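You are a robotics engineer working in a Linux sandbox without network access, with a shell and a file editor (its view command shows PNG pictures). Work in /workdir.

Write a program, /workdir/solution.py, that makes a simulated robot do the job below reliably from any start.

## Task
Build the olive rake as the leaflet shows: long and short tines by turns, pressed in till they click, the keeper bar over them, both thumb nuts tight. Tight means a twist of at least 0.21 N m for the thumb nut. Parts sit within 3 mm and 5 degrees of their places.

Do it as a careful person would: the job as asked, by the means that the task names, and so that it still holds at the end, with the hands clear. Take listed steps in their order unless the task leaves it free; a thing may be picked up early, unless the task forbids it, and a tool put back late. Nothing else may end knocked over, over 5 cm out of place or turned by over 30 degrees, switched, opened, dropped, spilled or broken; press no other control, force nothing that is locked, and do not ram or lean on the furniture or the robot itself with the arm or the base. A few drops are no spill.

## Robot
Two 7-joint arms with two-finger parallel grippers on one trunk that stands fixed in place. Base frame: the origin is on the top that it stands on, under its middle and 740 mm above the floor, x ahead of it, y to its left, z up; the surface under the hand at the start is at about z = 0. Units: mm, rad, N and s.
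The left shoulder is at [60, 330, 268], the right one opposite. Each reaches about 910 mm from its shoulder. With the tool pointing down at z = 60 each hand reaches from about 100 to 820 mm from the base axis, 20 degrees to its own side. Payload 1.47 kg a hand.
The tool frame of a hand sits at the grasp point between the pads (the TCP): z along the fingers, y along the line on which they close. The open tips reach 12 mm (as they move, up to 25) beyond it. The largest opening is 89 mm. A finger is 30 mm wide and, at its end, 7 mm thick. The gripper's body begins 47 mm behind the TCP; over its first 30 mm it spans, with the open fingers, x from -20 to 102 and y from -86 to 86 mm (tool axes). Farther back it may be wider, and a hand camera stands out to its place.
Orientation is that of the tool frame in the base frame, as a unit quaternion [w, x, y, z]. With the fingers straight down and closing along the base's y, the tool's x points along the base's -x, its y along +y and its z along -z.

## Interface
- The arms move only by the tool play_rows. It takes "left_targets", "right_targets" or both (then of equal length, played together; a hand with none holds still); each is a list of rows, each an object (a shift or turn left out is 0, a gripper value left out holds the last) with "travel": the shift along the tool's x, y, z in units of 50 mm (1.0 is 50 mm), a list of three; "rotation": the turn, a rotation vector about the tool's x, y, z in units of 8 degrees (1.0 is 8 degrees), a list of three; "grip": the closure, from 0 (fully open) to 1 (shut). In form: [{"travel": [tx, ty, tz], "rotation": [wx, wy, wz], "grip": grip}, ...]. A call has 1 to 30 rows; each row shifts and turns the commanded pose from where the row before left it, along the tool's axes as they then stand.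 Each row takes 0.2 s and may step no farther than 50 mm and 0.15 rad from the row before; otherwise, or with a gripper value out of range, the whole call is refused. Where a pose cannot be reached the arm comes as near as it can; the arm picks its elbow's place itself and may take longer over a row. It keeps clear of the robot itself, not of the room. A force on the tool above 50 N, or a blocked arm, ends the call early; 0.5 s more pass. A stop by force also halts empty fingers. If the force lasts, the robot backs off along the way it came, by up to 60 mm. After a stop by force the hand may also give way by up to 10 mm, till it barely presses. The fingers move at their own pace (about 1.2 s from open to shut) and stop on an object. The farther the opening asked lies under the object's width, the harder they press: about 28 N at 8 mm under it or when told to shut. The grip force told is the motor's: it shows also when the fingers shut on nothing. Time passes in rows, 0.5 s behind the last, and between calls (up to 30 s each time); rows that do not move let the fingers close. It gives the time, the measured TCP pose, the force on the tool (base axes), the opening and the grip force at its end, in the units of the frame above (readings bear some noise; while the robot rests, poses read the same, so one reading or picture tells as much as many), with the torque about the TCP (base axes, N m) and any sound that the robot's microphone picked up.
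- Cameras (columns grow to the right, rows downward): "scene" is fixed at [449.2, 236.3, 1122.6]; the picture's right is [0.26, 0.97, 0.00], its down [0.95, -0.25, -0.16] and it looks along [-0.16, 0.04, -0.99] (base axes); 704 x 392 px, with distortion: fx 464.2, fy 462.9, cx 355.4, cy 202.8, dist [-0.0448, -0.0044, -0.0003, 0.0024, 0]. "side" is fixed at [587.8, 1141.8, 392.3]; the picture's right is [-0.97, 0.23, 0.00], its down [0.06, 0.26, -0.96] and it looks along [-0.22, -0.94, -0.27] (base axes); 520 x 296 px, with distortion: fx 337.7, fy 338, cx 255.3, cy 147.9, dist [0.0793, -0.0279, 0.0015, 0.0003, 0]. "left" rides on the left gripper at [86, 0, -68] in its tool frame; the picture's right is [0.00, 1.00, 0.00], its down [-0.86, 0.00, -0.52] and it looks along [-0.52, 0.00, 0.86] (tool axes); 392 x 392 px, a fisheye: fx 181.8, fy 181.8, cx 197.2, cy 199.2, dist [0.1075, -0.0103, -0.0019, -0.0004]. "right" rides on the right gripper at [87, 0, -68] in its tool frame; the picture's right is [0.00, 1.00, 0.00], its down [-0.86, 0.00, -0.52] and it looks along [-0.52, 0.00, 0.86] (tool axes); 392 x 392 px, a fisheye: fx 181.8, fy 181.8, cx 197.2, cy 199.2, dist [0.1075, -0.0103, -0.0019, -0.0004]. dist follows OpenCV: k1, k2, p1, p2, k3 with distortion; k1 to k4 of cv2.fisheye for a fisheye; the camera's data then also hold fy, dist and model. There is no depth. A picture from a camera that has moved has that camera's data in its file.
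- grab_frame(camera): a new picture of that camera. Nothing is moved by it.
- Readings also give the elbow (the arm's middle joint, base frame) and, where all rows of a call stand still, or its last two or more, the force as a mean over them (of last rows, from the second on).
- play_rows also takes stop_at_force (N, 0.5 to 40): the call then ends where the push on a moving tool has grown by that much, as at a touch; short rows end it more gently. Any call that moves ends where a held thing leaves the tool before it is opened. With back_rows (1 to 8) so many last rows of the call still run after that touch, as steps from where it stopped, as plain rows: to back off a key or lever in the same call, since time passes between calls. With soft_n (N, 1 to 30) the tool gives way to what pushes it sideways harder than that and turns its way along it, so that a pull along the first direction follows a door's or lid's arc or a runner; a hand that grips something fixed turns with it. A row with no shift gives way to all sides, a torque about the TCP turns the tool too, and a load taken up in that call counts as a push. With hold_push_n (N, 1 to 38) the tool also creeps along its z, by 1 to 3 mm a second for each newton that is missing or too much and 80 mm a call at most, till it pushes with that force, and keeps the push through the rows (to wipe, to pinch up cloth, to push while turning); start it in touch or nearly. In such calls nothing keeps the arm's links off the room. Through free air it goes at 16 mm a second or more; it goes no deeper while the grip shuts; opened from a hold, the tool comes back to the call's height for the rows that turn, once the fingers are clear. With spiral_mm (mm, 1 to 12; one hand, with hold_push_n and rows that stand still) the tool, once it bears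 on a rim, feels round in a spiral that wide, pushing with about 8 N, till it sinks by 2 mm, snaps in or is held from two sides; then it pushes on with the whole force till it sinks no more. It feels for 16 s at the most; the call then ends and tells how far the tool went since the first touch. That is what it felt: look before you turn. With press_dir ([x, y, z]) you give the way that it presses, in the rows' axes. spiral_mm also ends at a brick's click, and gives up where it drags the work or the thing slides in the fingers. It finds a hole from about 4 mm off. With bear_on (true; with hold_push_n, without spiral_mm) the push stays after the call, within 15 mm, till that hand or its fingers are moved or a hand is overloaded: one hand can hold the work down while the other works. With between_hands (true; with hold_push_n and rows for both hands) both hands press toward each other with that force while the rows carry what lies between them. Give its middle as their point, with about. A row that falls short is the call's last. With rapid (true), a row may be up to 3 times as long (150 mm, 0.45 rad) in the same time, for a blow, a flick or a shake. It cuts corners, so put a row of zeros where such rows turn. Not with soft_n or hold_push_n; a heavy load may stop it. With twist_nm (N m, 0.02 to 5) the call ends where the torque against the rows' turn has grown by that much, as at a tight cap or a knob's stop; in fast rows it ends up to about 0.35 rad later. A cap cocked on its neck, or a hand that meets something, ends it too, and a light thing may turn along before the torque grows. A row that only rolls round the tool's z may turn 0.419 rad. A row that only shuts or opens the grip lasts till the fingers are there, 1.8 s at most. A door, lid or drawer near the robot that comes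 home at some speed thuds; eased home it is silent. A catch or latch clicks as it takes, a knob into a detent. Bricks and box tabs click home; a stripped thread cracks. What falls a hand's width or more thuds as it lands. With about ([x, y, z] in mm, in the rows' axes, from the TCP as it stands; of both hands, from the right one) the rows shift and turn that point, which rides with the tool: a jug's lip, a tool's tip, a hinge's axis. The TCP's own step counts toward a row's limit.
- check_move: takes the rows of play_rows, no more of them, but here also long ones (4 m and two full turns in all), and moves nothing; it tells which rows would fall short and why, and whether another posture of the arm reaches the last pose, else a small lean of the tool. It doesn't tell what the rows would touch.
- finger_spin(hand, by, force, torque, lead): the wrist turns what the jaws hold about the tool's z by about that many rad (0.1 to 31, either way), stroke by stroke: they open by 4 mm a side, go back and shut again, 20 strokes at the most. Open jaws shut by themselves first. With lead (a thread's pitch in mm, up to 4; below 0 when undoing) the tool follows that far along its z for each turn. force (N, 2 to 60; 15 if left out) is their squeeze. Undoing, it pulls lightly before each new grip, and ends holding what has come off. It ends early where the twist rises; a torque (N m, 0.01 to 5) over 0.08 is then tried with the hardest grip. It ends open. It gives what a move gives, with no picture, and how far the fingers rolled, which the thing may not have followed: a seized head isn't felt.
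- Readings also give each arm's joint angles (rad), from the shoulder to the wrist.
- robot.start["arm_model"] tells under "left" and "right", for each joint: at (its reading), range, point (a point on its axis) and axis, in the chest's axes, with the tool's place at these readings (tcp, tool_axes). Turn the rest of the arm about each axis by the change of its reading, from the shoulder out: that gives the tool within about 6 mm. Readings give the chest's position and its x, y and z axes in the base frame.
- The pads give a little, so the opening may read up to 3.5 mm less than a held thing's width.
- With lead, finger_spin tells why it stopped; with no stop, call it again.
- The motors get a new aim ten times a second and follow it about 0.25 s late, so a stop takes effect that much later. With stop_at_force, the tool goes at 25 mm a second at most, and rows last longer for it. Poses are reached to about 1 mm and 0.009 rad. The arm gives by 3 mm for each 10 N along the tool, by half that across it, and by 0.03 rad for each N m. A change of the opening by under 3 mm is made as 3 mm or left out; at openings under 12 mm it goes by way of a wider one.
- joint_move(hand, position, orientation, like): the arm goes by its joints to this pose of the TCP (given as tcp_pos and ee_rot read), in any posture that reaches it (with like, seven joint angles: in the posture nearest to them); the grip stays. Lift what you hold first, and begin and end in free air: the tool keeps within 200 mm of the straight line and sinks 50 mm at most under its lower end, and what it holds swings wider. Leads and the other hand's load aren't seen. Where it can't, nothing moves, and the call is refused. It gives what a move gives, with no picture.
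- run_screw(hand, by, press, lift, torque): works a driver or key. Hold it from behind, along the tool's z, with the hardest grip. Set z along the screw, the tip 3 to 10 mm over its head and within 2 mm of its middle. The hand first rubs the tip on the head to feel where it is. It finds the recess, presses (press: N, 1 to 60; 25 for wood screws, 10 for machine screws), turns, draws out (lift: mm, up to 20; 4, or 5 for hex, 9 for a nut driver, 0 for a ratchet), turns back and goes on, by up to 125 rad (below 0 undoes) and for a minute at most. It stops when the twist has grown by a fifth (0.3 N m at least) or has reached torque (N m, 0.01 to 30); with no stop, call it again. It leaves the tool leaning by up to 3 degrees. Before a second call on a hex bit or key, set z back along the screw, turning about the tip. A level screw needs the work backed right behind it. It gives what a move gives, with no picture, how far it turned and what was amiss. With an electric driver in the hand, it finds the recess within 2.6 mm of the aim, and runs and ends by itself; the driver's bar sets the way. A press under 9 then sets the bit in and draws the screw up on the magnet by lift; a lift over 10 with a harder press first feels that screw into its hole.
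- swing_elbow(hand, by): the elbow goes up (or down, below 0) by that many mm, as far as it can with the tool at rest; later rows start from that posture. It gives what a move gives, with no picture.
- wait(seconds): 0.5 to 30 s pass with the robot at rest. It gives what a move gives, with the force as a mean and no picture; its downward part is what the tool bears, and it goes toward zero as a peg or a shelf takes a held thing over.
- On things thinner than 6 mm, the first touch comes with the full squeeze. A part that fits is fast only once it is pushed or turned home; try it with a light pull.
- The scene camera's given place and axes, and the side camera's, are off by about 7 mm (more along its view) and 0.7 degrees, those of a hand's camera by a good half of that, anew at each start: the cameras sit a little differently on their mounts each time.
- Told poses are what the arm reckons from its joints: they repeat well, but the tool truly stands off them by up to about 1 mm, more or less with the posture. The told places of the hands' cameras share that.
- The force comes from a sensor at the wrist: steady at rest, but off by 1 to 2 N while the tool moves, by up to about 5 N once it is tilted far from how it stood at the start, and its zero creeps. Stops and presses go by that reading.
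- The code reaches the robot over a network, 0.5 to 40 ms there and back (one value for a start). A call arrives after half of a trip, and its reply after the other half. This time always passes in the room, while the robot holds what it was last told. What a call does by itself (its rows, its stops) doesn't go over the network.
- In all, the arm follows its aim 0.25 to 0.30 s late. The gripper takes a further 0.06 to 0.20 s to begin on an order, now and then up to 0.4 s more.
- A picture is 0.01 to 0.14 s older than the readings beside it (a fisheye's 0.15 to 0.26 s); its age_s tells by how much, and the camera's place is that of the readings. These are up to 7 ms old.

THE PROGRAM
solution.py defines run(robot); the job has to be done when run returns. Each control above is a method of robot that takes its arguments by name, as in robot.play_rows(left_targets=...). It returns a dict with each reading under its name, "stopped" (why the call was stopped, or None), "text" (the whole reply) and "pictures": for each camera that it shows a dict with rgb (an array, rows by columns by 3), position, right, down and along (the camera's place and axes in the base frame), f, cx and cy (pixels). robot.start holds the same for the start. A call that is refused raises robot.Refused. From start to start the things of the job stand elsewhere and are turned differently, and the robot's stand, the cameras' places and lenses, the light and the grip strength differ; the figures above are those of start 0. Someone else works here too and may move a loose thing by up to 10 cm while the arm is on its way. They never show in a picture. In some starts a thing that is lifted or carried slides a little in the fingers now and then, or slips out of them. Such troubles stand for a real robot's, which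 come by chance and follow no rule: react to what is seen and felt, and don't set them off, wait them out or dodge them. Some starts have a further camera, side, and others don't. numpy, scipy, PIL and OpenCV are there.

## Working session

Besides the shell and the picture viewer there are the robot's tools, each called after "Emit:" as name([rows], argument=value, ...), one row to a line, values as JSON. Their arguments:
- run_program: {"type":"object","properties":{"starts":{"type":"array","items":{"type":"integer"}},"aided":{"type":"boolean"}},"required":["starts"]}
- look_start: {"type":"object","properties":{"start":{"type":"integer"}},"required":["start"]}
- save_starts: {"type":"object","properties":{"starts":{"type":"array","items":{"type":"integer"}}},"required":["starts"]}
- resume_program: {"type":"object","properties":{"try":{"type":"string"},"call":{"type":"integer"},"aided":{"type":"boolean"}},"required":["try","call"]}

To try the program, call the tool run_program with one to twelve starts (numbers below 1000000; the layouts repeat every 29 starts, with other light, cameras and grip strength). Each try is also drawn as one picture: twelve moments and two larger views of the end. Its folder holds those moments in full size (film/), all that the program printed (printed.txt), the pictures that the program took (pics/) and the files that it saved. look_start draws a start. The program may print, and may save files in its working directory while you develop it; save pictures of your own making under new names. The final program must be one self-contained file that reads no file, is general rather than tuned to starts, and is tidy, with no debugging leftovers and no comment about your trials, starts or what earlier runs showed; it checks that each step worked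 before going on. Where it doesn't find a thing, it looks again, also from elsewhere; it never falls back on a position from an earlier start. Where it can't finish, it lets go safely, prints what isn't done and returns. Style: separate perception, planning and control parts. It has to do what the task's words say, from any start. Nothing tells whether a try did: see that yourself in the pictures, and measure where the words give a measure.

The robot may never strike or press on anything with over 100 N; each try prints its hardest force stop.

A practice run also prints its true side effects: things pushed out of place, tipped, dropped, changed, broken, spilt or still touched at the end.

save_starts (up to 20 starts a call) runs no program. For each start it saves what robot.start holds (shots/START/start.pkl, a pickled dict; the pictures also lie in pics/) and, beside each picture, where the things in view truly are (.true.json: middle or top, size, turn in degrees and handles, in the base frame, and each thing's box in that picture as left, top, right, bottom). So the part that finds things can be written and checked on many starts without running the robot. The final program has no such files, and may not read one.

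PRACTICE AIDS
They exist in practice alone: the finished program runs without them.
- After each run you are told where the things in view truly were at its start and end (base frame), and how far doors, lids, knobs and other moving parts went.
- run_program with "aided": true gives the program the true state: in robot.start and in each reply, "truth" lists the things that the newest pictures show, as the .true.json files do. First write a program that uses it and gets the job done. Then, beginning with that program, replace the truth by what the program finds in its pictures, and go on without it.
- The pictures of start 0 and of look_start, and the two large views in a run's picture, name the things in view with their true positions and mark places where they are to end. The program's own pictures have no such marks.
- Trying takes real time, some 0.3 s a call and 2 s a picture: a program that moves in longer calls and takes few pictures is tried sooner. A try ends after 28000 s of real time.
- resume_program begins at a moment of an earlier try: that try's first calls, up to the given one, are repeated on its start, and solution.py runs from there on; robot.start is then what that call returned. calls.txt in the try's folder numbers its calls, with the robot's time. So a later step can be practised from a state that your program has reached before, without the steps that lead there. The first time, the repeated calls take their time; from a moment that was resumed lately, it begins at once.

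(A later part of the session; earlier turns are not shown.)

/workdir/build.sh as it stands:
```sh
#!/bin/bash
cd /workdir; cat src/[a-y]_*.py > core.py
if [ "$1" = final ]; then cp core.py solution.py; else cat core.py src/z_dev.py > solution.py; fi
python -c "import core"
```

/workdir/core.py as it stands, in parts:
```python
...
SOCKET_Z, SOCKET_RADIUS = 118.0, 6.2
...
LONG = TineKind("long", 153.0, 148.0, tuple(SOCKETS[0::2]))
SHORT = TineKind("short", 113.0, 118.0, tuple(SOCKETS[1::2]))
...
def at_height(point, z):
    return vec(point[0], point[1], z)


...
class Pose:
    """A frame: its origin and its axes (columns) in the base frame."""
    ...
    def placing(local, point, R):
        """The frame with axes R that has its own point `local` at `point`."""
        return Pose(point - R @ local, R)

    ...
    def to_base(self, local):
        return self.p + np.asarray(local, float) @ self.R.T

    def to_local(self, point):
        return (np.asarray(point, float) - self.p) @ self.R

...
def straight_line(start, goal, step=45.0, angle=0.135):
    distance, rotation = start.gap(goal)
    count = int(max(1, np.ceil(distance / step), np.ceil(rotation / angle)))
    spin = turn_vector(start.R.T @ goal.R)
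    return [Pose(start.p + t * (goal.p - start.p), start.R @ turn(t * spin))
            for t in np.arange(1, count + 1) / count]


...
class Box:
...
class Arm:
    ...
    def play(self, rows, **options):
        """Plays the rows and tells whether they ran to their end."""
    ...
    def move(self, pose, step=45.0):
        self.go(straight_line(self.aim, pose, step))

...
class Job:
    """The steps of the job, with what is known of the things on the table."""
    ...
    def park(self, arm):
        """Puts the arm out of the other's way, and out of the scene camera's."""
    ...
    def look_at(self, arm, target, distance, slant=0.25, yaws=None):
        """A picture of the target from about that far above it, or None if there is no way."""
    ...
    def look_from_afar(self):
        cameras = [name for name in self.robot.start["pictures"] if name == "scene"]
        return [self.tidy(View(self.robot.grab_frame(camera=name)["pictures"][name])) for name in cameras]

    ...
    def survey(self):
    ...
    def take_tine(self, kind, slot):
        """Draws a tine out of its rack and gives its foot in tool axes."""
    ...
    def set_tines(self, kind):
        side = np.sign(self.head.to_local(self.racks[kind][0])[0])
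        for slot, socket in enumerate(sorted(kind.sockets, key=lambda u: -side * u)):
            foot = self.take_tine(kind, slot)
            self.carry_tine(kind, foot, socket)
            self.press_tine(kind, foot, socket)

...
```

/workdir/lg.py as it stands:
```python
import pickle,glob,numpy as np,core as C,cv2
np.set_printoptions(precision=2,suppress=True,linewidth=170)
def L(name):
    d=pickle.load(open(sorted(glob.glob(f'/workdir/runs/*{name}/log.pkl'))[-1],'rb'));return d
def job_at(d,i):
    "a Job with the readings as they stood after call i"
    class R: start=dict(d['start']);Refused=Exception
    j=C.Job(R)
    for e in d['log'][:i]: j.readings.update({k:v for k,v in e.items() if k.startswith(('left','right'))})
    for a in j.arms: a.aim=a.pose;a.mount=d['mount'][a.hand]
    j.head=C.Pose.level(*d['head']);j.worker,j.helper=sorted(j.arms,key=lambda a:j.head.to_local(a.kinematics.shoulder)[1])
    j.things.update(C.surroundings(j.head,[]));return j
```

Emit:
run_program(starts=[87,88,89,91], aided=true)

```text
start 87: the program ran to its end; ended at 739 s after 520 calls; force stops 0; side effects: none; picture: runs/020_start87/film.png
truly, at the start (base frame, mm): keeper bar middle [462.0, 499.0, 6.0], turned -111.0 degrees; long tine middle [661.0, 477.0, 89.0], turned -135.0 degrees; long tine middle [637.0, 453.0, 89.0], turned -135.0 degrees; long tine middle [613.0, 429.0, 89.0], turned -135.0 degrees; long tine middle [589.0, 405.0, 89.0], turned -135.0 degrees; long tine middle [565.0, 381.0, 89.0], turned -135.0 degrees; long tine middle [541.0, 357.0, 89.0], turned -135.0 degrees; short tine middle [204.0, 20.0, 69.0], turned -135.0 degrees; short tine middle [180.0, -4.0, 69.0], turned -135.0 degrees; short tine middle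 [156.0, -28.0, 69.0], turned -135.0 degrees; short tine middle [132.0, -52.0, 69.0], turned -135.0 degrees; short tine middle [107.0, -76.0, 69.0], turned -135.0 degrees; thumb nut middle [179.0, 355.0, 8.0], turned 128.0 degrees; thumb nut middle [115.0, 111.0, 8.0], turned -156.0 degrees; rake head middle [382.0, 184.0, 88.0], turned -135.0 degrees; leaflet middle [547.0, 100.0, 133.0], turned -132.0 degrees
truly, at the end (base frame, mm): keeper bar middle [380.0, 183.0, 136.0], turned 45.0 degrees; long tine middle [303.0, 106.0, 177.0], turned -135.0 degrees; long tine middle [335.0, 137.0, 177.0], turned -135.0 degrees; long tine middle [366.0, 168.0, 177.0], turned -136.0 degrees; long tine middle [397.0, 199.0, 177.0], turned -135.0 degrees; long tine middle [428.0, 230.0, 177.0], turned -136.0 degrees; long tine middle [460.0, 261.0, 177.0], turned -136.0 degrees; short tine middle [319.0, 122.0, 157.0], turned -136.0 degrees; short tine middle [350.0, 153.0, 157.0], turned -135.0 degrees; short tine middle [382.0, 184.0, 157.0], turned -135.0 degrees; short tine middle [413.0, 215.0, 157.0], turned -135.0 degrees; short tine middle [444.0, 246.0, 157.0], turned -135.0 degrees; thumb nut middle [274.0, 76.0, 150.0], turned -32.0 degrees; thumb nut middle [489.0, 291.0, 150.0], turned -43.0 degrees; leaflet middle [547.0, 100.0, 133.0], turned -132.0 degrees
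head at [381.6 184.1], -134.98 deg; misfit 0.20 px
long [[-234.8, -268.8, -302.8, -336.8, -370.8, -404.8], [-10.0, -10.0, -10.0, -10.0, -10.0, -10.0]]
short [[243.2, 277.2, 311.2, 345.2, 379.2], [-9.1, -9.1, -9.1, -9.1, -9.1]]
long -110.0 depth 16.6 [8.8, 12.0, 15.2, 18.5, 20.1, 23.1, 25.6] heard: snap
long -66.0 depth 16.0 [8.9, 12.1, 15.2, 18.6, 21.8] heard: snap
long -22.0 depth 17.0 [8.8, 12.0, 15.2, 18.4, 19.9, 22.4] heard: snap
long 22.0 depth 16.7 [8.4, 11.7, 14.7, 16.8] heard: snap
long 66.0 depth 17.1 [8.6, 12.0, 14.2] heard: snap
long 110.0 depth 17.2 [8.6, 11.8, 15.1, 17.8] heard: snap
short 88.0 depth 16.8 [9.3, 13.0, 16.7, 18.7, 22.0, 25.3] heard: snap
short 44.0 depth 17.0 [9.2, 12.8, 15.9, 18.5] heard: snap
short 0.0 depth 16.8 [9.1, 12.6, 15.9, 18.7, 21.4] heard: snap
short -44.0 depth 16.8 [8.3, 11.6, 15.2, 16.5, 19.4, 22.1] heard: snap
short -88.0 depth 16.9 [8.6, 11.3, 14.0] heard: snap
bar [462.2 499.2   0. ] -111.0 0.45 0.59
  hover [461.5 499.2   0. ] -111.0 0.62
held [-143.6    0.    68.9] [-0.11 14.99 -0.03]
seen [-138.5    1.6   66.1] [-1.2  15.9   0.28] 0.48
bar at [381.4 183.3 130.8] [ 0.5  1.  -0.7] [-0.2   0.11 -0.02]
  nuts? [(0.78, [119.0, 110.0]), (0.33, [184.0, 354.0]), (0.29, [482.0, 126.0])]
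nut [115.1 110.5   0. ] [114.46954197 109.9790044   16.        ] left [ 0.  0.  0. -0.]
  in hand [ 0.6  0.  31. ] [-0.1 -0.2 31. ]
  depth 10.2 [-0.6  0.4  0.2]
  STOP 386 stopped in row 8 (left hand): the torque grew by the amount asked; the commanded pose is now the measured one
  stroke 23 [-0.07, 0.38]
  nuts? [(0.34, [182.0, 352.0]), (0.29, [482.0, 126.0]), (0.22, [573.0, 208.0])]
nut [178.4 355.    0. ] [178.96214434 354.51605044  16.        ] left [  0. -27.   0.  -0.]
nut [345.8 415.9   0. ] [345.50692071 415.8228982   16.        ] left [0. 0. 0. 0.]
  in hand [ 0.5  0.  29.7] [ 1.7  0.8 29.7]
  depth 10.0 [-0.5  0.4  0.3]
  STOP 512 stopped in row 6 (left hand): the torque grew by the amount asked; the commanded pose is now the measured one
  stroke 23 [-0.15, 0.26, 0.35]
real 1370 s

start 88: the program ran to its end; ended at 214 s after 180 calls; force stops 0; side effects: none; picture: runs/020_start88/film.png
truly, at the start (base frame, mm): keeper bar middle [259.0, 383.0, 6.0], turned 42.0 degrees; long tine middle [590.0, 407.0, 89.0], turned -135.0 degrees; long tine middle [566.0, 383.0, 89.0], turned -135.0 degrees; long tine middle [542.0, 359.0, 89.0], turned -135.0 degrees; long tine middle [518.0, 335.0, 89.0], turned -135.0 degrees; long tine middle [494.0, 311.0, 89.0], turned -135.0 degrees; long tine middle [470.0, 287.0, 89.0], turned -135.0 degrees; short tine middle [133.0, -51.0, 69.0], turned -135.0 degrees; short tine middle [109.0, -75.0, 69.0], turned -135.0 degrees; short tine middle [85.0, -99.0, 69.0], turned -135.0 degrees; short tine middle [61.0, -123.0, 69.0], turned -135.0 degrees; short tine middle [37.0, -147.0, 69.0], turned -135.0 degrees; thumb nut middle [53.0, 81.0, 8.0], turned -151.0 degrees; thumb nut middle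 [-83.0, 67.0, 8.0], turned 15.0 degrees; rake head middle [311.0, 113.0, 88.0], turned -135.0 degrees; leaflet middle [593.0, 8.0, 133.0], turned -136.0 degrees
truly, at the end (base frame, mm): keeper bar middle [259.0, 383.0, 6.0], turned 42.0 degrees; long tine middle [233.0, 35.0, 177.0], turned -135.0 degrees; long tine middle [265.0, 67.0, 177.0], turned -135.0 degrees; long tine middle [296.0, 98.0, 177.0], turned -135.0 degrees; long tine middle [327.0, 129.0, 177.0], turned -127.0 degrees; long tine middle [358.0, 160.0, 177.0], turned -135.0 degrees; long tine middle [389.0, 191.0, 177.0], turned -135.0 degrees; short tine middle [249.0, 51.0, 157.0], turned -135.0 degrees; short tine middle [307.0, 221.0, 6.0], turned 148.0 degrees; short tine middle [85.0, -99.0, 69.0], turned -135.0 degrees; short tine middle [61.0, -123.0, 69.0], turned -135.0 degrees; short tine middle [37.0, -147.0, 69.0], turned -135.0 degrees; thumb nut middle [53.0, 81.0, 8.0], turned -151.0 degrees; thumb nut middle [-83.0, 67.0, 8.0], turned 15.0 degrees; rake head middle [311.0, 113.0, 88.0], turned -135.0 degrees; leaflet middle [593.0, 8.0, 133.0], turned -136.0 degrees
head at [310.4 112.4], -135.07 deg; misfit 0.18 px
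long [[-234.8, -268.8, -302.8, -336.8, -370.8, -404.8], [-10.0, -10.0, -10.0, -10.0, -10.0, -10.0]]
short [[242.1, 276.1, 310.1, 344.1, 378.1], [-8.8, -8.8, -8.8, -8.8, -8.8]]
long -110.0 depth 17.0 [8.6, 11.7, 14.1] heard: snap
long -66.0 depth 17.2 [8.8, 12.1, 15.0] heard: snap
long -22.0 depth 16.9 [8.7, 12.1, 15.3, 18.3] heard: snap
long 22.0 depth 16.8 [8.8, 12.3, 15.6, 19.0, 22.3, 23.5] heard: snap
long 66.0 depth 17.1 [9.5, 12.7, 16.4, 18.0, 22.4] heard: snap
long 110.0 depth 17.0 [9.4, 12.8, 16.4, 19.9, 20.9] heard: snap
short 88.0 depth 15.9 [10.0, 13.7, 17.7, 21.6, 22.4] heard: snap
  STOP 180 stopped in row 14 (left hand): the held thing left the tool; the commanded pose is now the measured one
Traceback (most recent call last):
  File "solution.py", line 1473, in run
    try: _run(W())
         ~~~~^^^^^
  File "solution.py", line 1438, in run
    job.set_tines(SHORT)
    ~~~~~~~~~~~~~^^^^^^^
  File "solution.py", line 1160, in set_tines
    self.carry_tine(kind, foot, socket)
    ~~~~~~~~~~~~~~~^^^^^^^^^^^^^^^^^^^^
  File "solution.py", line 1131, in carry_tine
    arm.go(path)
    ~~~~~~^^^^^^
  File "solution.py", line 871, in go
    if not self.follow(poses):
           ~~~~~~~~~~~^^^^^^^
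  File "solution.py", line 865, in follow
    if not self.play(rows, **options):
           ~~~~~~~~~^^^^^^^^^^^^^^^^^
  File "solution.py", line 857, in play
    raise Lost("it slipped out of the fingers")
<run_path>.Lost: it slipped out of the fingers

real 307 s

start 89: the program ran to its end; ended at 722 s after 506 calls; force stops 0; side effects: none; picture: runs/020_start89/film.png
truly, at the start (base frame, mm): keeper bar middle [156.0, -216.0, 6.0], turned 136.0 degrees; long tine middle [88.0, 95.0, 89.0], turned -45.0 degrees; long tine middle [112.0, 71.0, 89.0], turned -45.0 degrees; long tine middle [136.0, 47.0, 89.0], turned -45.0 degrees; long tine middle [161.0, 23.0, 89.0], turned -45.0 degrees; long tine middle [185.0, -1.0, 89.0], turned -45.0 degrees; long tine middle [209.0, -25.0, 89.0], turned -45.0 degrees; short tine middle [546.0, -362.0, 69.0], turned -45.0 degrees; short tine middle [570.0, -386.0, 69.0], turned -45.0 degrees; short tine middle [594.0, -410.0, 69.0], turned -45.0 degrees; short tine middle [618.0, -434.0, 69.0], turned -45.0 degrees; short tine middle [642.0, -458.0, 69.0], turned -45.0 degrees; thumb nut middle [390.0, -468.0, 8.0], turned -109.0 degrees; thumb nut middle [467.0, -503.0, 8.0], turned -179.0 degrees; rake head middle [382.0, -184.0, 88.0], turned -45.0 degrees; leaflet middle [506.0, 33.0, 133.0], turned -47.0 degrees
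truly, at the end (base frame, mm): keeper bar middle [381.0, -183.0, 136.0], turned 135.0 degrees; long tine middle [459.0, -262.0, 177.0], turned -44.0 degrees; long tine middle [428.0, -230.0, 177.0], turned -45.0 degrees; long tine middle [397.0, -199.0, 177.0], turned -45.0 degrees; long tine middle [366.0, -168.0, 177.0], turned -45.0 degrees; long tine middle [335.0, -137.0, 177.0], turned -46.0 degrees; long tine middle [304.0, -105.0, 177.0], turned -45.0 degrees; short tine middle [443.0, -246.0, 157.0], turned -45.0 degrees; short tine middle [412.0, -215.0, 157.0], turned -45.0 degrees; short tine middle [381.0, -183.0, 157.0], turned -45.0 degrees; short tine middle [350.0, -152.0, 157.0], turned -45.0 degrees; short tine middle [319.0, -121.0, 157.0], turned -45.0 degrees; thumb nut middle [488.0, -291.0, 150.0], turned -140.0 degrees; thumb nut middle [274.0, -76.0, 150.0], turned -32.0 degrees; leaflet middle [506.0, 33.0, 133.0], turned -47.0 degrees
head at [ 379.9 -183.7], -45.03 deg; misfit 0.26 px
long [[-234.7, -268.7, -302.7, -336.7, -370.7, -404.7], [-9.8, -9.8, -9.8, -9.8, -9.8, -9.8]]
short [[242.3, 276.3, 310.3, 344.3, 378.3], [-9.6, -9.6, -9.6, -9.6, -9.6]]
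long -110.0 depth 17.0 [8.8, 12.1, 15.8, 19.3, 21.9] heard: snap
long -66.0 depth 16.8 [9.3, 12.0, 15.4, 18.9, 22.4, 23.9] heard: snap
long -22.0 depth 17.0 [8.9, 12.1, 15.6, 17.9] heard: snap
long 22.0 depth 17.2 [8.9, 11.9, 14.6] heard: snap
long 66.0 depth 16.9 [8.0, 11.2, 14.7, 17.7, 20.7, 23.6, 24.4] heard: snap
long 110.0 depth 17.0 [8.3, 11.3, 14.3, 16.9, 20.0, 21.9, 24.3, 26.8] heard: snap
short 88.0 depth 16.8 [8.1, 11.4, 14.0, 14.9] heard: snap
short 44.0 depth 17.1 [8.4, 11.8, 15.1, 18.0, 18.7] heard: snap
short 0.0 depth 17.2 [8.6, 11.6, 13.7] heard: snap
short -44.0 depth 15.8 [8.8, 11.6, 15.3, 18.4, 19.9, 23.0] heard: snap
short -88.0 depth 16.5 [8.9, 12.8, 16.3, 19.2, 21.2, 24.2] heard: snap
bar [ 154.3 -215.6    0. ] 136.0 0.63 0.51
  hover [ 153.9 -215.7    0. ] 135.9 0.5
held [-142.9    0.    68. ] [-0.13 14.68 -0.07]
seen [-135.4    1.5   63.4] [-0.4  16.17  0.53] 0.42
bar at [ 380.3 -182.7  130.4] [-0.7 -0.2  0. ] [-0.17 -0.3   0.  ]
  nuts? [(0.82, [467.0, -495.0]), (0.71, [390.0, -459.0]), (0.14, [534.0, -853.0])]
nut [ 465.3 -502.1    0. ] [ 465.65114122 -502.54927487   16.        ] right [ 0.  0.  0. -0.]
  in hand [-0.4  0.  30.6] [ 1.6 -0.7 30.6]
  depth 10.5 [-0.6 -0.1  0.5]
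  STOP 396 stopped in row 6 (right hand): the torque grew by the amount asked; the commanded pose is now the measured one
  stroke 23 [-0.18, 0.25, 0.36]
  nuts? [(0.69, [388.0, -458.0]), (0.19, [529.0, -854.0]), (0.1, [432.0, -137.0])]
nut [ 388.3 -467.9    0. ] [ 388.30920475 -467.95889443   16.        ] right [ 0.  0.  0. -0.]
  in hand [-1.   0.  30.4] [-0.3  1.2 30.4]
  depth 10.4 [-0.5 -0.1  0.4]
  STOP 499 stopped in row 6 (right hand): the torque grew by the amount asked; the commanded pose is now the measured one
  stroke 23 [-0.16, 0.36]
real 1311 s

start 91: the program ran to its end; ended at 720 s after 500 calls; force stops 0; side effects: none; picture: runs/020_start91/film.png
truly, at the start (base frame, mm): keeper bar middle [164.0, -181.0, 6.0], turned -40.0 degrees; long tine middle [18.0, 166.0, 89.0], turned -45.0 degrees; long tine middle [42.0, 142.0, 89.0], turned -45.0 degrees; long tine middle [66.0, 118.0, 89.0], turned -45.0 degrees; long tine middle [90.0, 94.0, 89.0], turned -45.0 degrees; long tine middle [114.0, 70.0, 89.0], turned -45.0 degrees; long tine middle [138.0, 46.0, 89.0], turned -45.0 degrees; short tine middle [475.0, -291.0, 69.0], turned -45.0 degrees; short tine middle [499.0, -315.0, 69.0], turned -45.0 degrees; short tine middle [523.0, -339.0, 69.0], turned -45.0 degrees; short tine middle [547.0, -363.0, 69.0], turned -45.0 degrees; short tine middle [571.0, -387.0, 69.0], turned -45.0 degrees; thumb nut middle [416.0, -298.0, 8.0], turned 169.0 degrees; thumb nut middle [266.0, -421.0, 8.0], turned -67.0 degrees; leaflet middle [462.0, 31.0, 133.0], turned -37.0 degrees; rake head middle [311.0, -113.0, 88.0], turned -45.0 degrees
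truly, at the end (base frame, mm): keeper bar middle [312.0, -113.0, 136.0], turned -45.0 degrees; long tine middle [389.0, -190.0, 177.0], turned -45.0 degrees; long tine middle [358.0, -159.0, 177.0], turned -45.0 degrees; long tine middle [327.0, -128.0, 177.0], turned -45.0 degrees; long tine middle [295.0, -97.0, 177.0], turned -45.0 degrees; long tine middle [264.0, -66.0, 177.0], turned -45.0 degrees; long tine middle [233.0, -35.0, 177.0], turned -45.0 degrees; short tine middle [373.0, -175.0, 157.0], turned -45.0 degrees; short tine middle [342.0, -144.0, 157.0], turned -45.0 degrees; short tine middle [311.0, -112.0, 157.0], turned -45.0 degrees; short tine middle [280.0, -81.0, 157.0], turned -45.0 degrees; short tine middle [249.0, -50.0, 157.0], turned -45.0 degrees; thumb nut middle [204.0, -5.0, 150.0], turned -123.0 degrees; thumb nut middle [418.0, -220.0, 150.0], turned -101.0 degrees; leaflet middle [462.0, 31.0, 133.0], turned -37.0 degrees; rake head middle [311.0, -112.0, 88.0], turned -45.0 degrees
head at [ 311.2 -112.1], -45.06 deg; misfit 0.19 px
long [[-234.8, -268.8, -302.8, -336.8, -370.8, -404.8], [-10.0, -10.0, -10.0, -10.0, -10.0, -10.0]]
short [[242.4, 276.4, 310.4, 344.4, 378.4], [-8.3, -8.3, -8.3, -8.3, -8.3]]
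long -110.0 depth 16.9 [9.4, 12.8, 15.7] heard: snap
long -66.0 depth 16.9 [9.0, 12.5, 15.8, 18.5] heard: snap
long -22.0 depth 17.4 [9.1, 12.3, 16.1, 19.3, 22.8, 24.2] heard: snap
long 22.0 depth 17.4 [8.6, 12.2, 15.6, 18.8, 22.3, 24.6] heard: snap
long 66.0 depth 16.7 [8.4, 12.1, 15.6, 18.7, 20.4] heard: snap
long 110.0 depth 16.7 [8.7, 11.8, 14.9, 17.6] heard: snap
short 88.0 depth 17.2 [8.6, 12.2, 15.5, 16.4] heard: snap
short 44.0 depth 16.9 [8.7, 12.2, 15.4, 16.3] heard: snap
short 0.0 depth 16.9 [8.5, 12.0, 15.4, 17.9] heard: snap
short -44.0 depth 16.8 [8.8, 12.0, 15.1, 16.8, 20.1] heard: snap
short -88.0 depth 16.9 [8.3, 12.0, 15.2, 16.0] heard: snap
bar [ 164.1 -179.2    0. ] -40.7 0.7 0.6
  hover [ 164.7 -180.2    0. ] -40.7 0.49
held [-143.2    0.    68.9] [ 0.25 15.23 -0.09]
seen [-146.9   -0.4   65.1] [-0.34 12.9  -0.06] 0.62
bar at [ 311.3 -112.9  130.8] [-0.4  0.3  0.3] [-0.19 -0.1   0.02]
  nuts? [(0.77, [418.0, -302.0]), (0.58, [271.0, -426.0]), (0.15, [135.0, 82.0])]
nut [ 416.4 -296.9    0. ] [ 416.84018537 -296.80295989   16.        ] right [ 0.  0.  0. 45.]
  in hand [-0.4  0.  30.6] [-1.6  1.4 30.6]
  depth 10.4 [ 0.5  0.4 -0.1]
  STOP 383 stopped in row 7 (right hand): the torque grew by the amount asked; the commanded pose is now the measured one
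  stroke 23 [-0.12, 0.27, 0.44]
  nuts? [(0.59, [271.0, -426.0]), (0.15, [135.0, 82.0]), (0.15, [554.0, -333.0])]
nut [ 266.9 -420.4    0. ] [ 267.06517798 -420.71665475   16.        ] right [0. 0. 0. 0.]
  in hand [ 0.5  0.  31. ] [ 0.3 -0.5 31. ]
  depth 10.4 [-0.4 -0.1 -0.4]
  STOP 487 stopped in row 6 (right hand): the torque grew by the amount asked; the commanded pose is now the measured one
  stroke 23 [-0.12, 0.26, 0.15, 0.09, 0.01, 0.03, 0.31, 0.47]
real 1358 s
```

View /workdir/runs/020_start88/film.png

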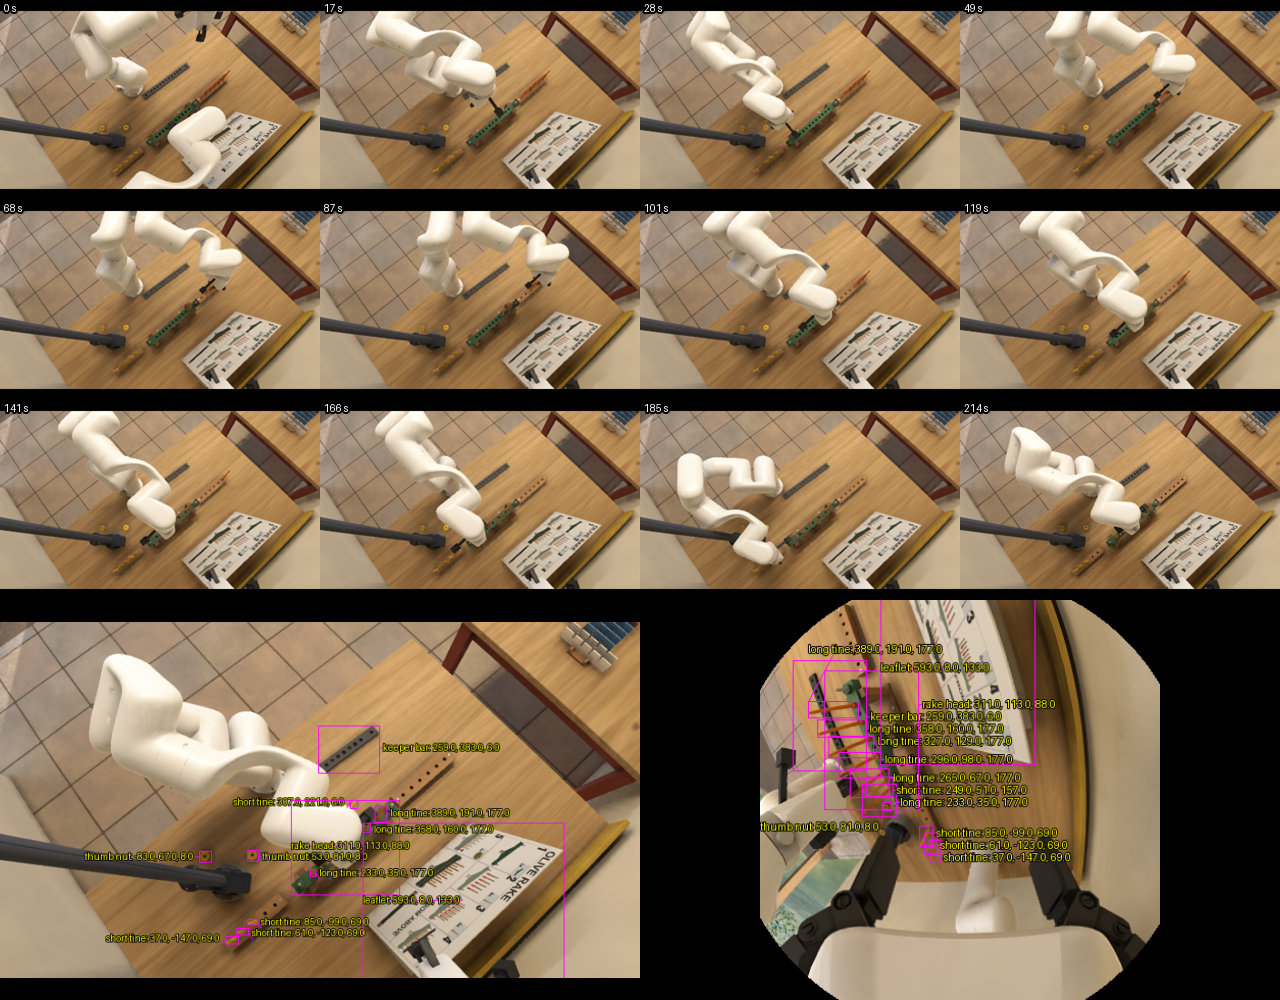

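```bash
cd /workdir; ./build.sh final; mkdir -p keep; cp -r src keep/src_020; python - <<'E'
from lg import *
d=L('020_start88')
for i,e in enumerate(d['log'][-9:]):
    print(i,e['call'],e['kw'],e['stack'][:4],e.get('clock'),e.get('left_tcp_pos'),e.get('left_width'))
print(d['log'][-1]['text'])
E
tail -3 runs/020_start88/calls.txt | cut -c1-300
```

```text
0 play_rows {'left_targets': 1} ['play', 'open', 'press_tine', 'set_tines'] 202.8 [248.1, 50.0, 217.3] 22.1
1 play_rows {'left_targets': 3} ['play', 'follow', 'go', 'move'] 203.9 [248.5, 49.9, 295.8] 22.1
2 check_move {'left_targets': 11} ['allows', 'travel', 'take_tine', 'set_tines'] None None None
3 play_rows {'left_targets': 10} ['play', 'follow', 'go', 'travel'] 206.7 [108.8, -76.3, 162.8] 22.1
4 play_rows {'left_targets': 2} ['play', 'follow', 'go', 'move'] 207.7 [108.9, -75.9, 130.6] 22.1
5 play_rows {'left_targets': 1} ['play', 'follow', 'shift', 'centre'] 208.4 [108.9, -76.7, 130.3] 22.1
6 play_rows {'left_targets': 1} ['play', 'shut', 'take_tine', 'set_tines'] 209.8 [108.9, -76.7, 130.2] 6.3
7 play_rows {'left_targets': 4} ['play', 'follow', 'shift', 'take_tine'] 211.1 [109.2, -76.3, 160.1] 6.3
8 play_rows {'left_targets': 14} ['play', 'follow', 'go', 'carry_tine'] 214.5 [278.7, 81.2, 251.7] 0.0
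clock: 214.5
left_tcp_pos: [278.7, 81.2, 251.7]
left_ee_rot: [-0.001, 0.924, 0.383, -0.001]
left_wrist_force: [-0.1, 0.2, 0.4]
left_moment: [-0.01, -0.02, 0.01]
left_width: 0.0
left_gripper_force: 23.0
left_joint angles: [-0.227, -0.799, 0.834, 2.395, 0.571, 1.391, 1.096]
left_elbow: [-111.9, 249.9, 498.0]
right_tcp_pos: [444.8, -135.4, 428.2]
right_ee_rot: [-0.097, 0.97, 0.223, -0.017]
right_wrist_force: [0.2, 0.7, 0.3]
right_moment: [-0.12, 0.04, 0.01]
right_width: 88.8
right_gripper_force: 0.0
right_joint angles: [-1.848, 0.176, 2.318, 1.604, 0.068, 1.642, 0.031]
right_elbow: [92.8, -356.0, 563.0]
left joints allow a turn about the tool's z of: [4.712, -2.269]
chest position: [0.0, -0.0, 267.8]
chest axes: [[1.0, 0.0, 0.0], [0.0, 1.0, 0.0], [0.0, 0.0, 1.0]]
heard: thud
stopped in row 14 (left hand): the held thing left the tool; the commanded pose is now the measured one
178 209.8 s play_rows
179 211.1 s play_rows
180 214.5 s play_rows
```

```bash
cd /workdir; cat > t4.py <<'E'
from lg import *
ims=[]
for nm in ['020_start87','020_start89','020_start91']:
    d=L(nm);k=0
    for i,e in enumerate(d['log']):
        if e['call']=='grab_frame' and 'carry_tine' in e['stack']:
            p=list(e['pictures'].values())[0]
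            if k in(0,2,5,6,8,10):
                ims.append(cv2.resize(p['rgb'][130:310,157:237,::-1],None,fx=3,fy=3,interpolation=cv2.INTER_CUBIC))
            k+=1
cv2.imwrite('v/out.png',np.vstack([np.hstack(ims[i:i+6]) for i in (0,12)]))
E
python t4.py
```

```text
(no output)
```

View /workdir/v/out.png

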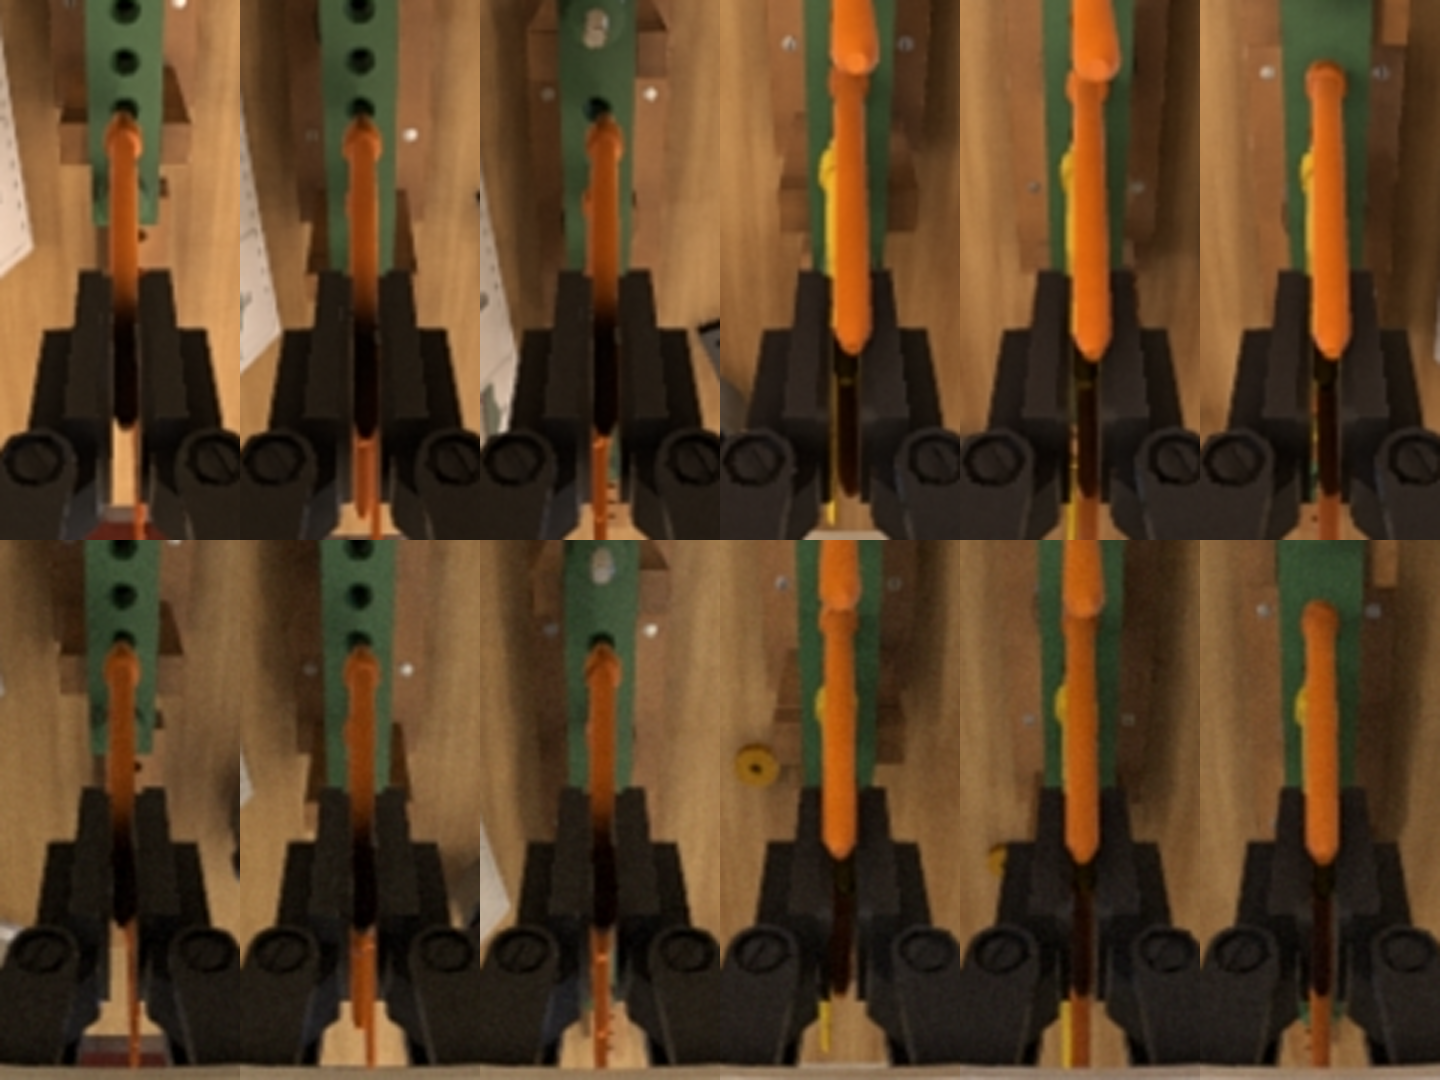

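```bash
cd /workdir; cat > x_drop.py <<'E'

def run(robot):
    job = Job(robot)
    job.survey()
    arm = job.worker
    rng = np.random.default_rng(int(abs(robot.start["left_tcp_pos"][0]) * 10))
    keep_long = rng.random() < 0.5
    for kind in (LONG, SHORT):
        if kind is LONG and keep_long:
            job.set_tines(LONG); continue
        side = np.sign(job.head.to_local(job.racks[kind][0])[0])
        for slot, socket in enumerate(sorted(kind.sockets, key=lambda u: -side * u)):
            if kind is SHORT and not keep_long: break
            foot = job.take_tine(kind, slot)
            start = job.head.to_local(arm.aim.to_base(foot))
            high = max(SOCKET_Z + 22.0, 290.0 - kind.grip)
            pose, path = arm.aim, []
            for place in [(start[0] - 8 * side, start[1], 70.0), (side * 205, -45, high), (socket, -45, high), (socket, 0, high)]:
                goal = Pose.placing(foot, job.head.to_base(place), pose.R)
                path += straight_line(pose, goal, 35.0); pose = goal
            rows = arm.rows(path); arm.aim = path[-1]; arm.load = None
            k = int(rng.integers(0, len(rows)))
            rows[k]["grip"] = 0.75
            arm.play(rows + [{"travel": [0, 0, 0]}] * 6)
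            print("drop", kind.name, job.head.to_local(path[k].to_base(foot)).round())
            arm.move(Pose(at_height(arm.aim.p, 330.0), arm.aim.R))
    job.things["set tines"] = Box(job.head, (-120, 120), (-6, 6), (118, 255))
    for u, n, dist in [(-170, -120, 400), (170, -120, 400), (0, -100, 380), (-100, -100, 300), (100, -100, 300), (250, -80, 300), (-250, -80, 300), (0, 80, 380)]:
        job.look_at(arm, job.head.to_base([u, n, 0]), dist)
    job.park(arm)
    job.look_from_afar()
E
cat core.py x_drop.py src/z_dev.py > solution.py
```

```text
(no output)
```

Emit:
run_program(starts=[3,5,6,8], aided=true)

```text
start 3: the program ran to its end; ended at 154 s after 125 calls; force stops 0; side effects: none; picture: runs/021_start3/film.png
truly, at the start (base frame, mm): keeper bar middle [389.0, 493.0, 6.0], turned 86.0 degrees; long tine middle [661.0, 478.0, 89.0], turned -135.0 degrees; long tine middle [637.0, 454.0, 89.0], turned -135.0 degrees; long tine middle [613.0, 429.0, 89.0], turned -135.0 degrees; long tine middle [589.0, 405.0, 89.0], turned -135.0 degrees; long tine middle [565.0, 381.0, 89.0], turned -135.0 degrees; long tine middle [541.0, 357.0, 89.0], turned -135.0 degrees; short tine middle [204.0, 20.0, 69.0], turned -135.0 degrees; short tine middle [180.0, -4.0, 69.0], turned -135.0 degrees; short tine middle [156.0, -28.0, 69.0], turned -135.0 degrees; short tine middle [132.0, -52.0, 69.0], turned -135.0 degrees; short tine middle [108.0, -76.0, 69.0], turned -135.0 degrees; thumb nut middle [176.0, 119.0, 8.0], turned -105.0 degrees; thumb nut middle [89.0, 7.0, 8.0], turned 140.0 degrees; rake head middle [382.0, 184.0, 88.0], turned -135.0 degrees; leaflet middle [554.0, 101.0, 133.0], turned -132.0 degrees
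truly, at the end (base frame, mm): keeper bar middle [389.0, 493.0, 6.0], turned 86.0 degrees; long tine middle [219.0, 143.0, 15.0], turned -80.0 degrees; long tine middle [542.0, 345.0, 35.0], turned 144.0 degrees; long tine middle [296.0, 260.0, 5.0], turned 119.0 degrees; long tine middle [347.0, 193.0, 17.0], turned -21.0 degrees; long tine middle [401.0, 320.0, 5.0], turned -63.0 degrees; long tine middle [427.0, 421.0, 12.0], turned -120.0 degrees; short tine middle [204.0, 20.0, 69.0], turned -135.0 degrees; short tine middle [180.0, -4.0, 69.0], turned -135.0 degrees; short tine middle [156.0, -28.0, 69.0], turned -135.0 degrees; short tine middle [132.0, -52.0, 69.0], turned -135.0 degrees; short tine middle [108.0, -76.0, 69.0], turned -135.0 degrees; thumb nut middle [176.0, 119.0, 8.0], turned -105.0 degrees; thumb nut middle [89.0, 7.0, 8.0], turned 140.0 degrees; leaflet middle [554.0, 101.0, 133.0], turned -132.0 degrees
head at [381.7 183.8], -135.11 deg; misfit 0.19 px
long [[-235.0, -269.0, -303.0, -337.0, -371.0, -405.0], [-10.1, -10.1, -10.1, -10.1, -10.1, -10.1]]
short [[241.9, 275.9, 309.9, 343.9, 377.9], [-8.6, -8.6, -8.6, -8.6, -8.6]]
drop long [-205.  -45.  142.]
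drop long [-205.  -45.  142.]
drop long [-83. -45. 142.]
drop long [-75. -45. 142.]
drop long [-311.  -22.   94.]
drop long [ 40. -45. 142.]
real 175 s

start 5: the program ran to its end; ended at 169 s after 139 calls; force stops 0; side effects: none; picture: runs/021_start5/film.png
truly, at the start (base frame, mm): keeper bar middle [199.0, -186.0, 6.0], turned -60.0 degrees; long tine middle [18.0, 166.0, 89.0], turned -45.0 degrees; long tine middle [42.0, 142.0, 89.0], turned -45.0 degrees; long tine middle [66.0, 118.0, 89.0], turned -45.0 degrees; long tine middle [90.0, 94.0, 89.0], turned -45.0 degrees; long tine middle [114.0, 70.0, 89.0], turned -45.0 degrees; long tine middle [138.0, 46.0, 89.0], turned -45.0 degrees; short tine middle [475.0, -291.0, 69.0], turned -45.0 degrees; short tine middle [499.0, -315.0, 69.0], turned -45.0 degrees; short tine middle [523.0, -340.0, 69.0], turned -45.0 degrees; short tine middle [547.0, -364.0, 69.0], turned -45.0 degrees; short tine middle [571.0, -388.0, 69.0], turned -45.0 degrees; thumb nut middle [356.0, -343.0, 8.0], turned -79.0 degrees; thumb nut middle [310.0, -452.0, 8.0], turned 176.0 degrees; rake head middle [311.0, -113.0, 88.0], turned -45.0 degrees; leaflet middle [516.0, 56.0, 133.0], turned -30.0 degrees
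truly, at the end (base frame, mm): keeper bar middle [199.0, -186.0, 6.0], turned -60.0 degrees; long tine middle [224.0, -169.0, 13.0], turned 15.0 degrees; long tine middle [357.0, -160.0, 177.0], turned -45.0 degrees; long tine middle [326.0, -128.0, 177.0], turned -44.0 degrees; long tine middle [295.0, -97.0, 177.0], turned -45.0 degrees; long tine middle [264.0, -66.0, 177.0], turned -45.0 degrees; long tine middle [233.0, -35.0, 177.0], turned -45.0 degrees; short tine middle [475.0, -291.0, 69.0], turned -45.0 degrees; short tine middle [499.0, -315.0, 69.0], turned -45.0 degrees; short tine middle [523.0, -340.0, 69.0], turned -45.0 degrees; short tine middle [547.0, -364.0, 69.0], turned -45.0 degrees; short tine middle [571.0, -388.0, 69.0], turned -45.0 degrees; thumb nut middle [356.0, -343.0, 8.0], turned -79.0 degrees; thumb nut middle [310.0, -452.0, 8.0], turned 176.0 degrees; rake head middle [311.0, -113.0, 88.0], turned -45.0 degrees; leaflet middle [516.0, 56.0, 133.0], turned -30.0 degrees
head at [ 312.1 -112.7], -45.28 deg; misfit 0.21 px
long [[-234.5, -268.5, -302.5, -336.5, -370.5, -404.5], [-10.7, -10.7, -10.7, -10.7, -10.7, -10.7]]
short [[242.3, 276.3, 310.3, 344.3, 378.3], [-8.1, -8.1, -8.1, -8.1, -8.1]]
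long -110.0 depth 17.1 [9.5, 13.3, 16.3] heard: snap
long -66.0 depth 17.2 [9.1, 12.7, 16.4, 19.9, 22.6] heard: snap
long -22.0 depth 16.9 [9.3, 12.5, 15.0] heard: snap
long 22.0 depth 16.7 [9.0, 12.4, 15.7, 19.1, 22.4, 24.0, 27.0] heard: snap
long 66.0 depth 16.9 [9.2, 12.3, 14.6] heard: snap
  STOP 139 stopped in row 13 (right hand): the held thing left the tool; the commanded pose is now the measured one
Traceback (most recent call last):
  File "solution.py", line 1504, in run
    try: _run(W())
         ~~~~^^^^^
  File "solution.py", line 1452, in run
    job.set_tines(LONG); continue
    ~~~~~~~~~~~~~^^^^^^
  File "solution.py", line 1160, in set_tines
    self.carry_tine(kind, foot, socket)
    ~~~~~~~~~~~~~~~^^^^^^^^^^^^^^^^^^^^
  File "solution.py", line 1131, in carry_tine
    arm.go(path)
    ~~~~~~^^^^^^
  File "solution.py", line 871, in go
    if not self.follow(poses):
           ~~~~~~~~~~~^^^^^^^
  File "solution.py", line 865, in follow
    if not self.play(rows, **options):
           ~~~~~~~~~^^^^^^^^^^^^^^^^^
  File "solution.py", line 857, in play
    raise Lost("it slipped out of the fingers")
<run_path>.Lost: it slipped out of the fingers

real 217 s

start 6: the program ran to its end; ended at 281 s after 230 calls; force stops 0; side effects: none; picture: runs/021_start6/film.png
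truly, at the start (base frame, mm): keeper bar middle [119.0, -204.0, 6.0], turned 133.0 degrees; long tine middle [88.0, 95.0, 89.0], turned -45.0 degrees; long tine middle [112.0, 71.0, 89.0], turned -45.0 degrees; long tine middle [136.0, 47.0, 89.0], turned -45.0 degrees; long tine middle [161.0, 23.0, 89.0], turned -45.0 degrees; long tine middle [185.0, -1.0, 89.0], turned -45.0 degrees; long tine middle [209.0, -25.0, 89.0], turned -45.0 degrees; short tine middle [546.0, -362.0, 69.0], turned -45.0 degrees; short tine middle [570.0, -386.0, 69.0], turned -45.0 degrees; short tine middle [594.0, -410.0, 69.0], turned -45.0 degrees; short tine middle [618.0, -434.0, 69.0], turned -45.0 degrees; short tine middle [642.0, -458.0, 69.0], turned -45.0 degrees; thumb nut middle [422.0, -384.0, 8.0], turned -25.0 degrees; thumb nut middle [390.0, -446.0, 8.0], turned 34.0 degrees; rake head middle [382.0, -184.0, 88.0], turned -45.0 degrees; leaflet middle [561.0, 6.0, 133.0], turned -63.0 degrees
truly, at the end (base frame, mm): keeper bar middle [119.0, -204.0, 6.0], turned 133.0 degrees; long tine middle [460.0, -262.0, 177.0], turned -44.0 degrees; long tine middle [429.0, -231.0, 177.0], turned -45.0 degrees; long tine middle [398.0, -200.0, 177.0], turned -45.0 degrees; long tine middle [367.0, -168.0, 177.0], turned -45.0 degrees; long tine middle [336.0, -137.0, 177.0], turned -45.0 degrees; long tine middle [304.0, -106.0, 177.0], turned -44.0 degrees; short tine middle [545.0, -262.0, 6.0], turned 118.0 degrees; short tine middle [337.0, -185.0, 18.0], turned 55.0 degrees; short tine middle [440.0, -376.0, 5.0], turned 5.0 degrees; short tine middle [446.0, -340.0, 5.0], turned 52.0 degrees; short tine middle [516.0, -300.0, 6.0], turned -65.0 degrees; thumb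 nut middle [422.0, -384.0, 8.0], turned -24.0 degrees; thumb nut middle [390.0, -446.0, 8.0], turned 34.0 degrees; leaflet middle [561.0, 6.0, 133.0], turned -63.0 degrees
head at [ 382.2 -183.5], -45.10 deg; misfit 0.26 px
long [[-234.9, -268.9, -302.9, -336.9, -370.9, -404.9], [-10.5, -10.5, -10.5, -10.5, -10.5, -10.5]]
short [[241.9, 275.9, 309.9, 343.9, 377.9], [-8.8, -8.8, -8.8, -8.8, -8.8]]
long -110.0 depth 17.0 [8.9, 12.4, 15.7, 19.1, 22.6, 23.6] heard: snap
long -66.0 depth 17.4 [9.3, 12.4, 16.1, 19.3, 25.0] heard: snap
long -22.0 depth 16.8 [8.6, 11.6, 14.0] heard: snap
long 22.0 depth 16.8 [8.1, 11.9, 14.9, 18.1, 20.4] heard: snap
long 66.0 depth 16.8 [8.3, 11.4, 14.6, 17.8, 21.0, 23.5] heard: snap
long 110.0 depth 16.7 [7.9, 11.2, 14.3, 17.3, 20.3, 22.8] heard: snap
drop short [212. -36. 146.]
drop short [ 44. -45. 172.]
drop short [263. -23. 111.]
drop short [258. -31. 131.]
drop short [172. -45. 172.]
real 352 s

start 8: the program ran to its end; ended at 153 s after 123 calls; force stops 0; side effects: none; picture: runs/021_start8/film.png
truly, at the start (base frame, mm): keeper bar middle [74.0, -200.0, 6.0], turned 130.0 degrees; long tine middle [18.0, 166.0, 89.0], turned -45.0 degrees; long tine middle [42.0, 142.0, 89.0], turned -45.0 degrees; long tine middle [66.0, 118.0, 89.0], turned -45.0 degrees; long tine middle [90.0, 94.0, 89.0], turned -45.0 degrees; long tine middle [114.0, 70.0, 89.0], turned -45.0 degrees; long tine middle [138.0, 46.0, 89.0], turned -45.0 degrees; short tine middle [475.0, -291.0, 69.0], turned -45.0 degrees; short tine middle [499.0, -315.0, 69.0], turned -45.0 degrees; short tine middle [523.0, -340.0, 69.0], turned -45.0 degrees; short tine middle [547.0, -364.0, 69.0], turned -45.0 degrees; short tine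 middle [571.0, -388.0, 69.0], turned -45.0 degrees; thumb nut middle [327.0, -395.0, 8.0], turned -93.0 degrees; thumb nut middle [386.0, -539.0, 8.0], turned 57.0 degrees; rake head middle [311.0, -113.0, 88.0], turned -45.0 degrees; leaflet middle [507.0, -4.0, 133.0], turned -36.0 degrees
truly, at the end (base frame, mm): keeper bar middle [74.0, -200.0, 6.0], turned 130.0 degrees; long tine middle [97.0, -34.0, 5.0], turned 7.0 degrees; long tine middle [246.0, -111.0, 17.0], turned 73.0 degrees; long tine middle [432.0, 309.0, 5.0], turned 161.0 degrees; long tine middle [90.0, 94.0, 89.0], turned -44.0 degrees; long tine middle [243.0, -223.0, 5.0], turned 74.0 degrees; long tine middle [193.0, 75.0, 23.0], turned -34.0 degrees; short tine middle [475.0, -291.0, 69.0], turned -45.0 degrees; short tine middle [499.0, -315.0, 69.0], turned -45.0 degrees; short tine middle [523.0, -340.0, 69.0], turned -45.0 degrees; short tine middle [547.0, -364.0, 69.0], turned -45.0 degrees; short tine middle [571.0, -388.0, 69.0], turned -45.0 degrees; thumb nut middle [327.0, -395.0, 8.0], turned -93.0 degrees; thumb nut middle [386.0, -539.0, 8.0], turned 57.0 degrees; leaflet middle [507.0, -4.0, 133.0], turned -36.0 degrees; rake head middle [311.0, -113.0, 88.0], turned -45.0 degrees
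head at [ 310.4 -112.3], -44.98 deg; misfit 0.22 px
long [[-234.5, -268.5, -302.5, -336.5, -370.5, -404.5], [-10.0, -10.0, -10.0, -10.0, -10.0, -10.0]]
short [[242.2, 276.2, 310.2, 344.2, 378.2], [-8.9, -8.9, -8.9, -8.9, -8.9]]
drop long [-205.  -45.  142.]
drop long [-101.  -45.  142.]
drop long [-294.  -11.   70.]
drop long [-279.  -24.   99.]
drop long [-137.  -45.  142.]
drop long [-269.  -34.  118.]
real 171 s
```

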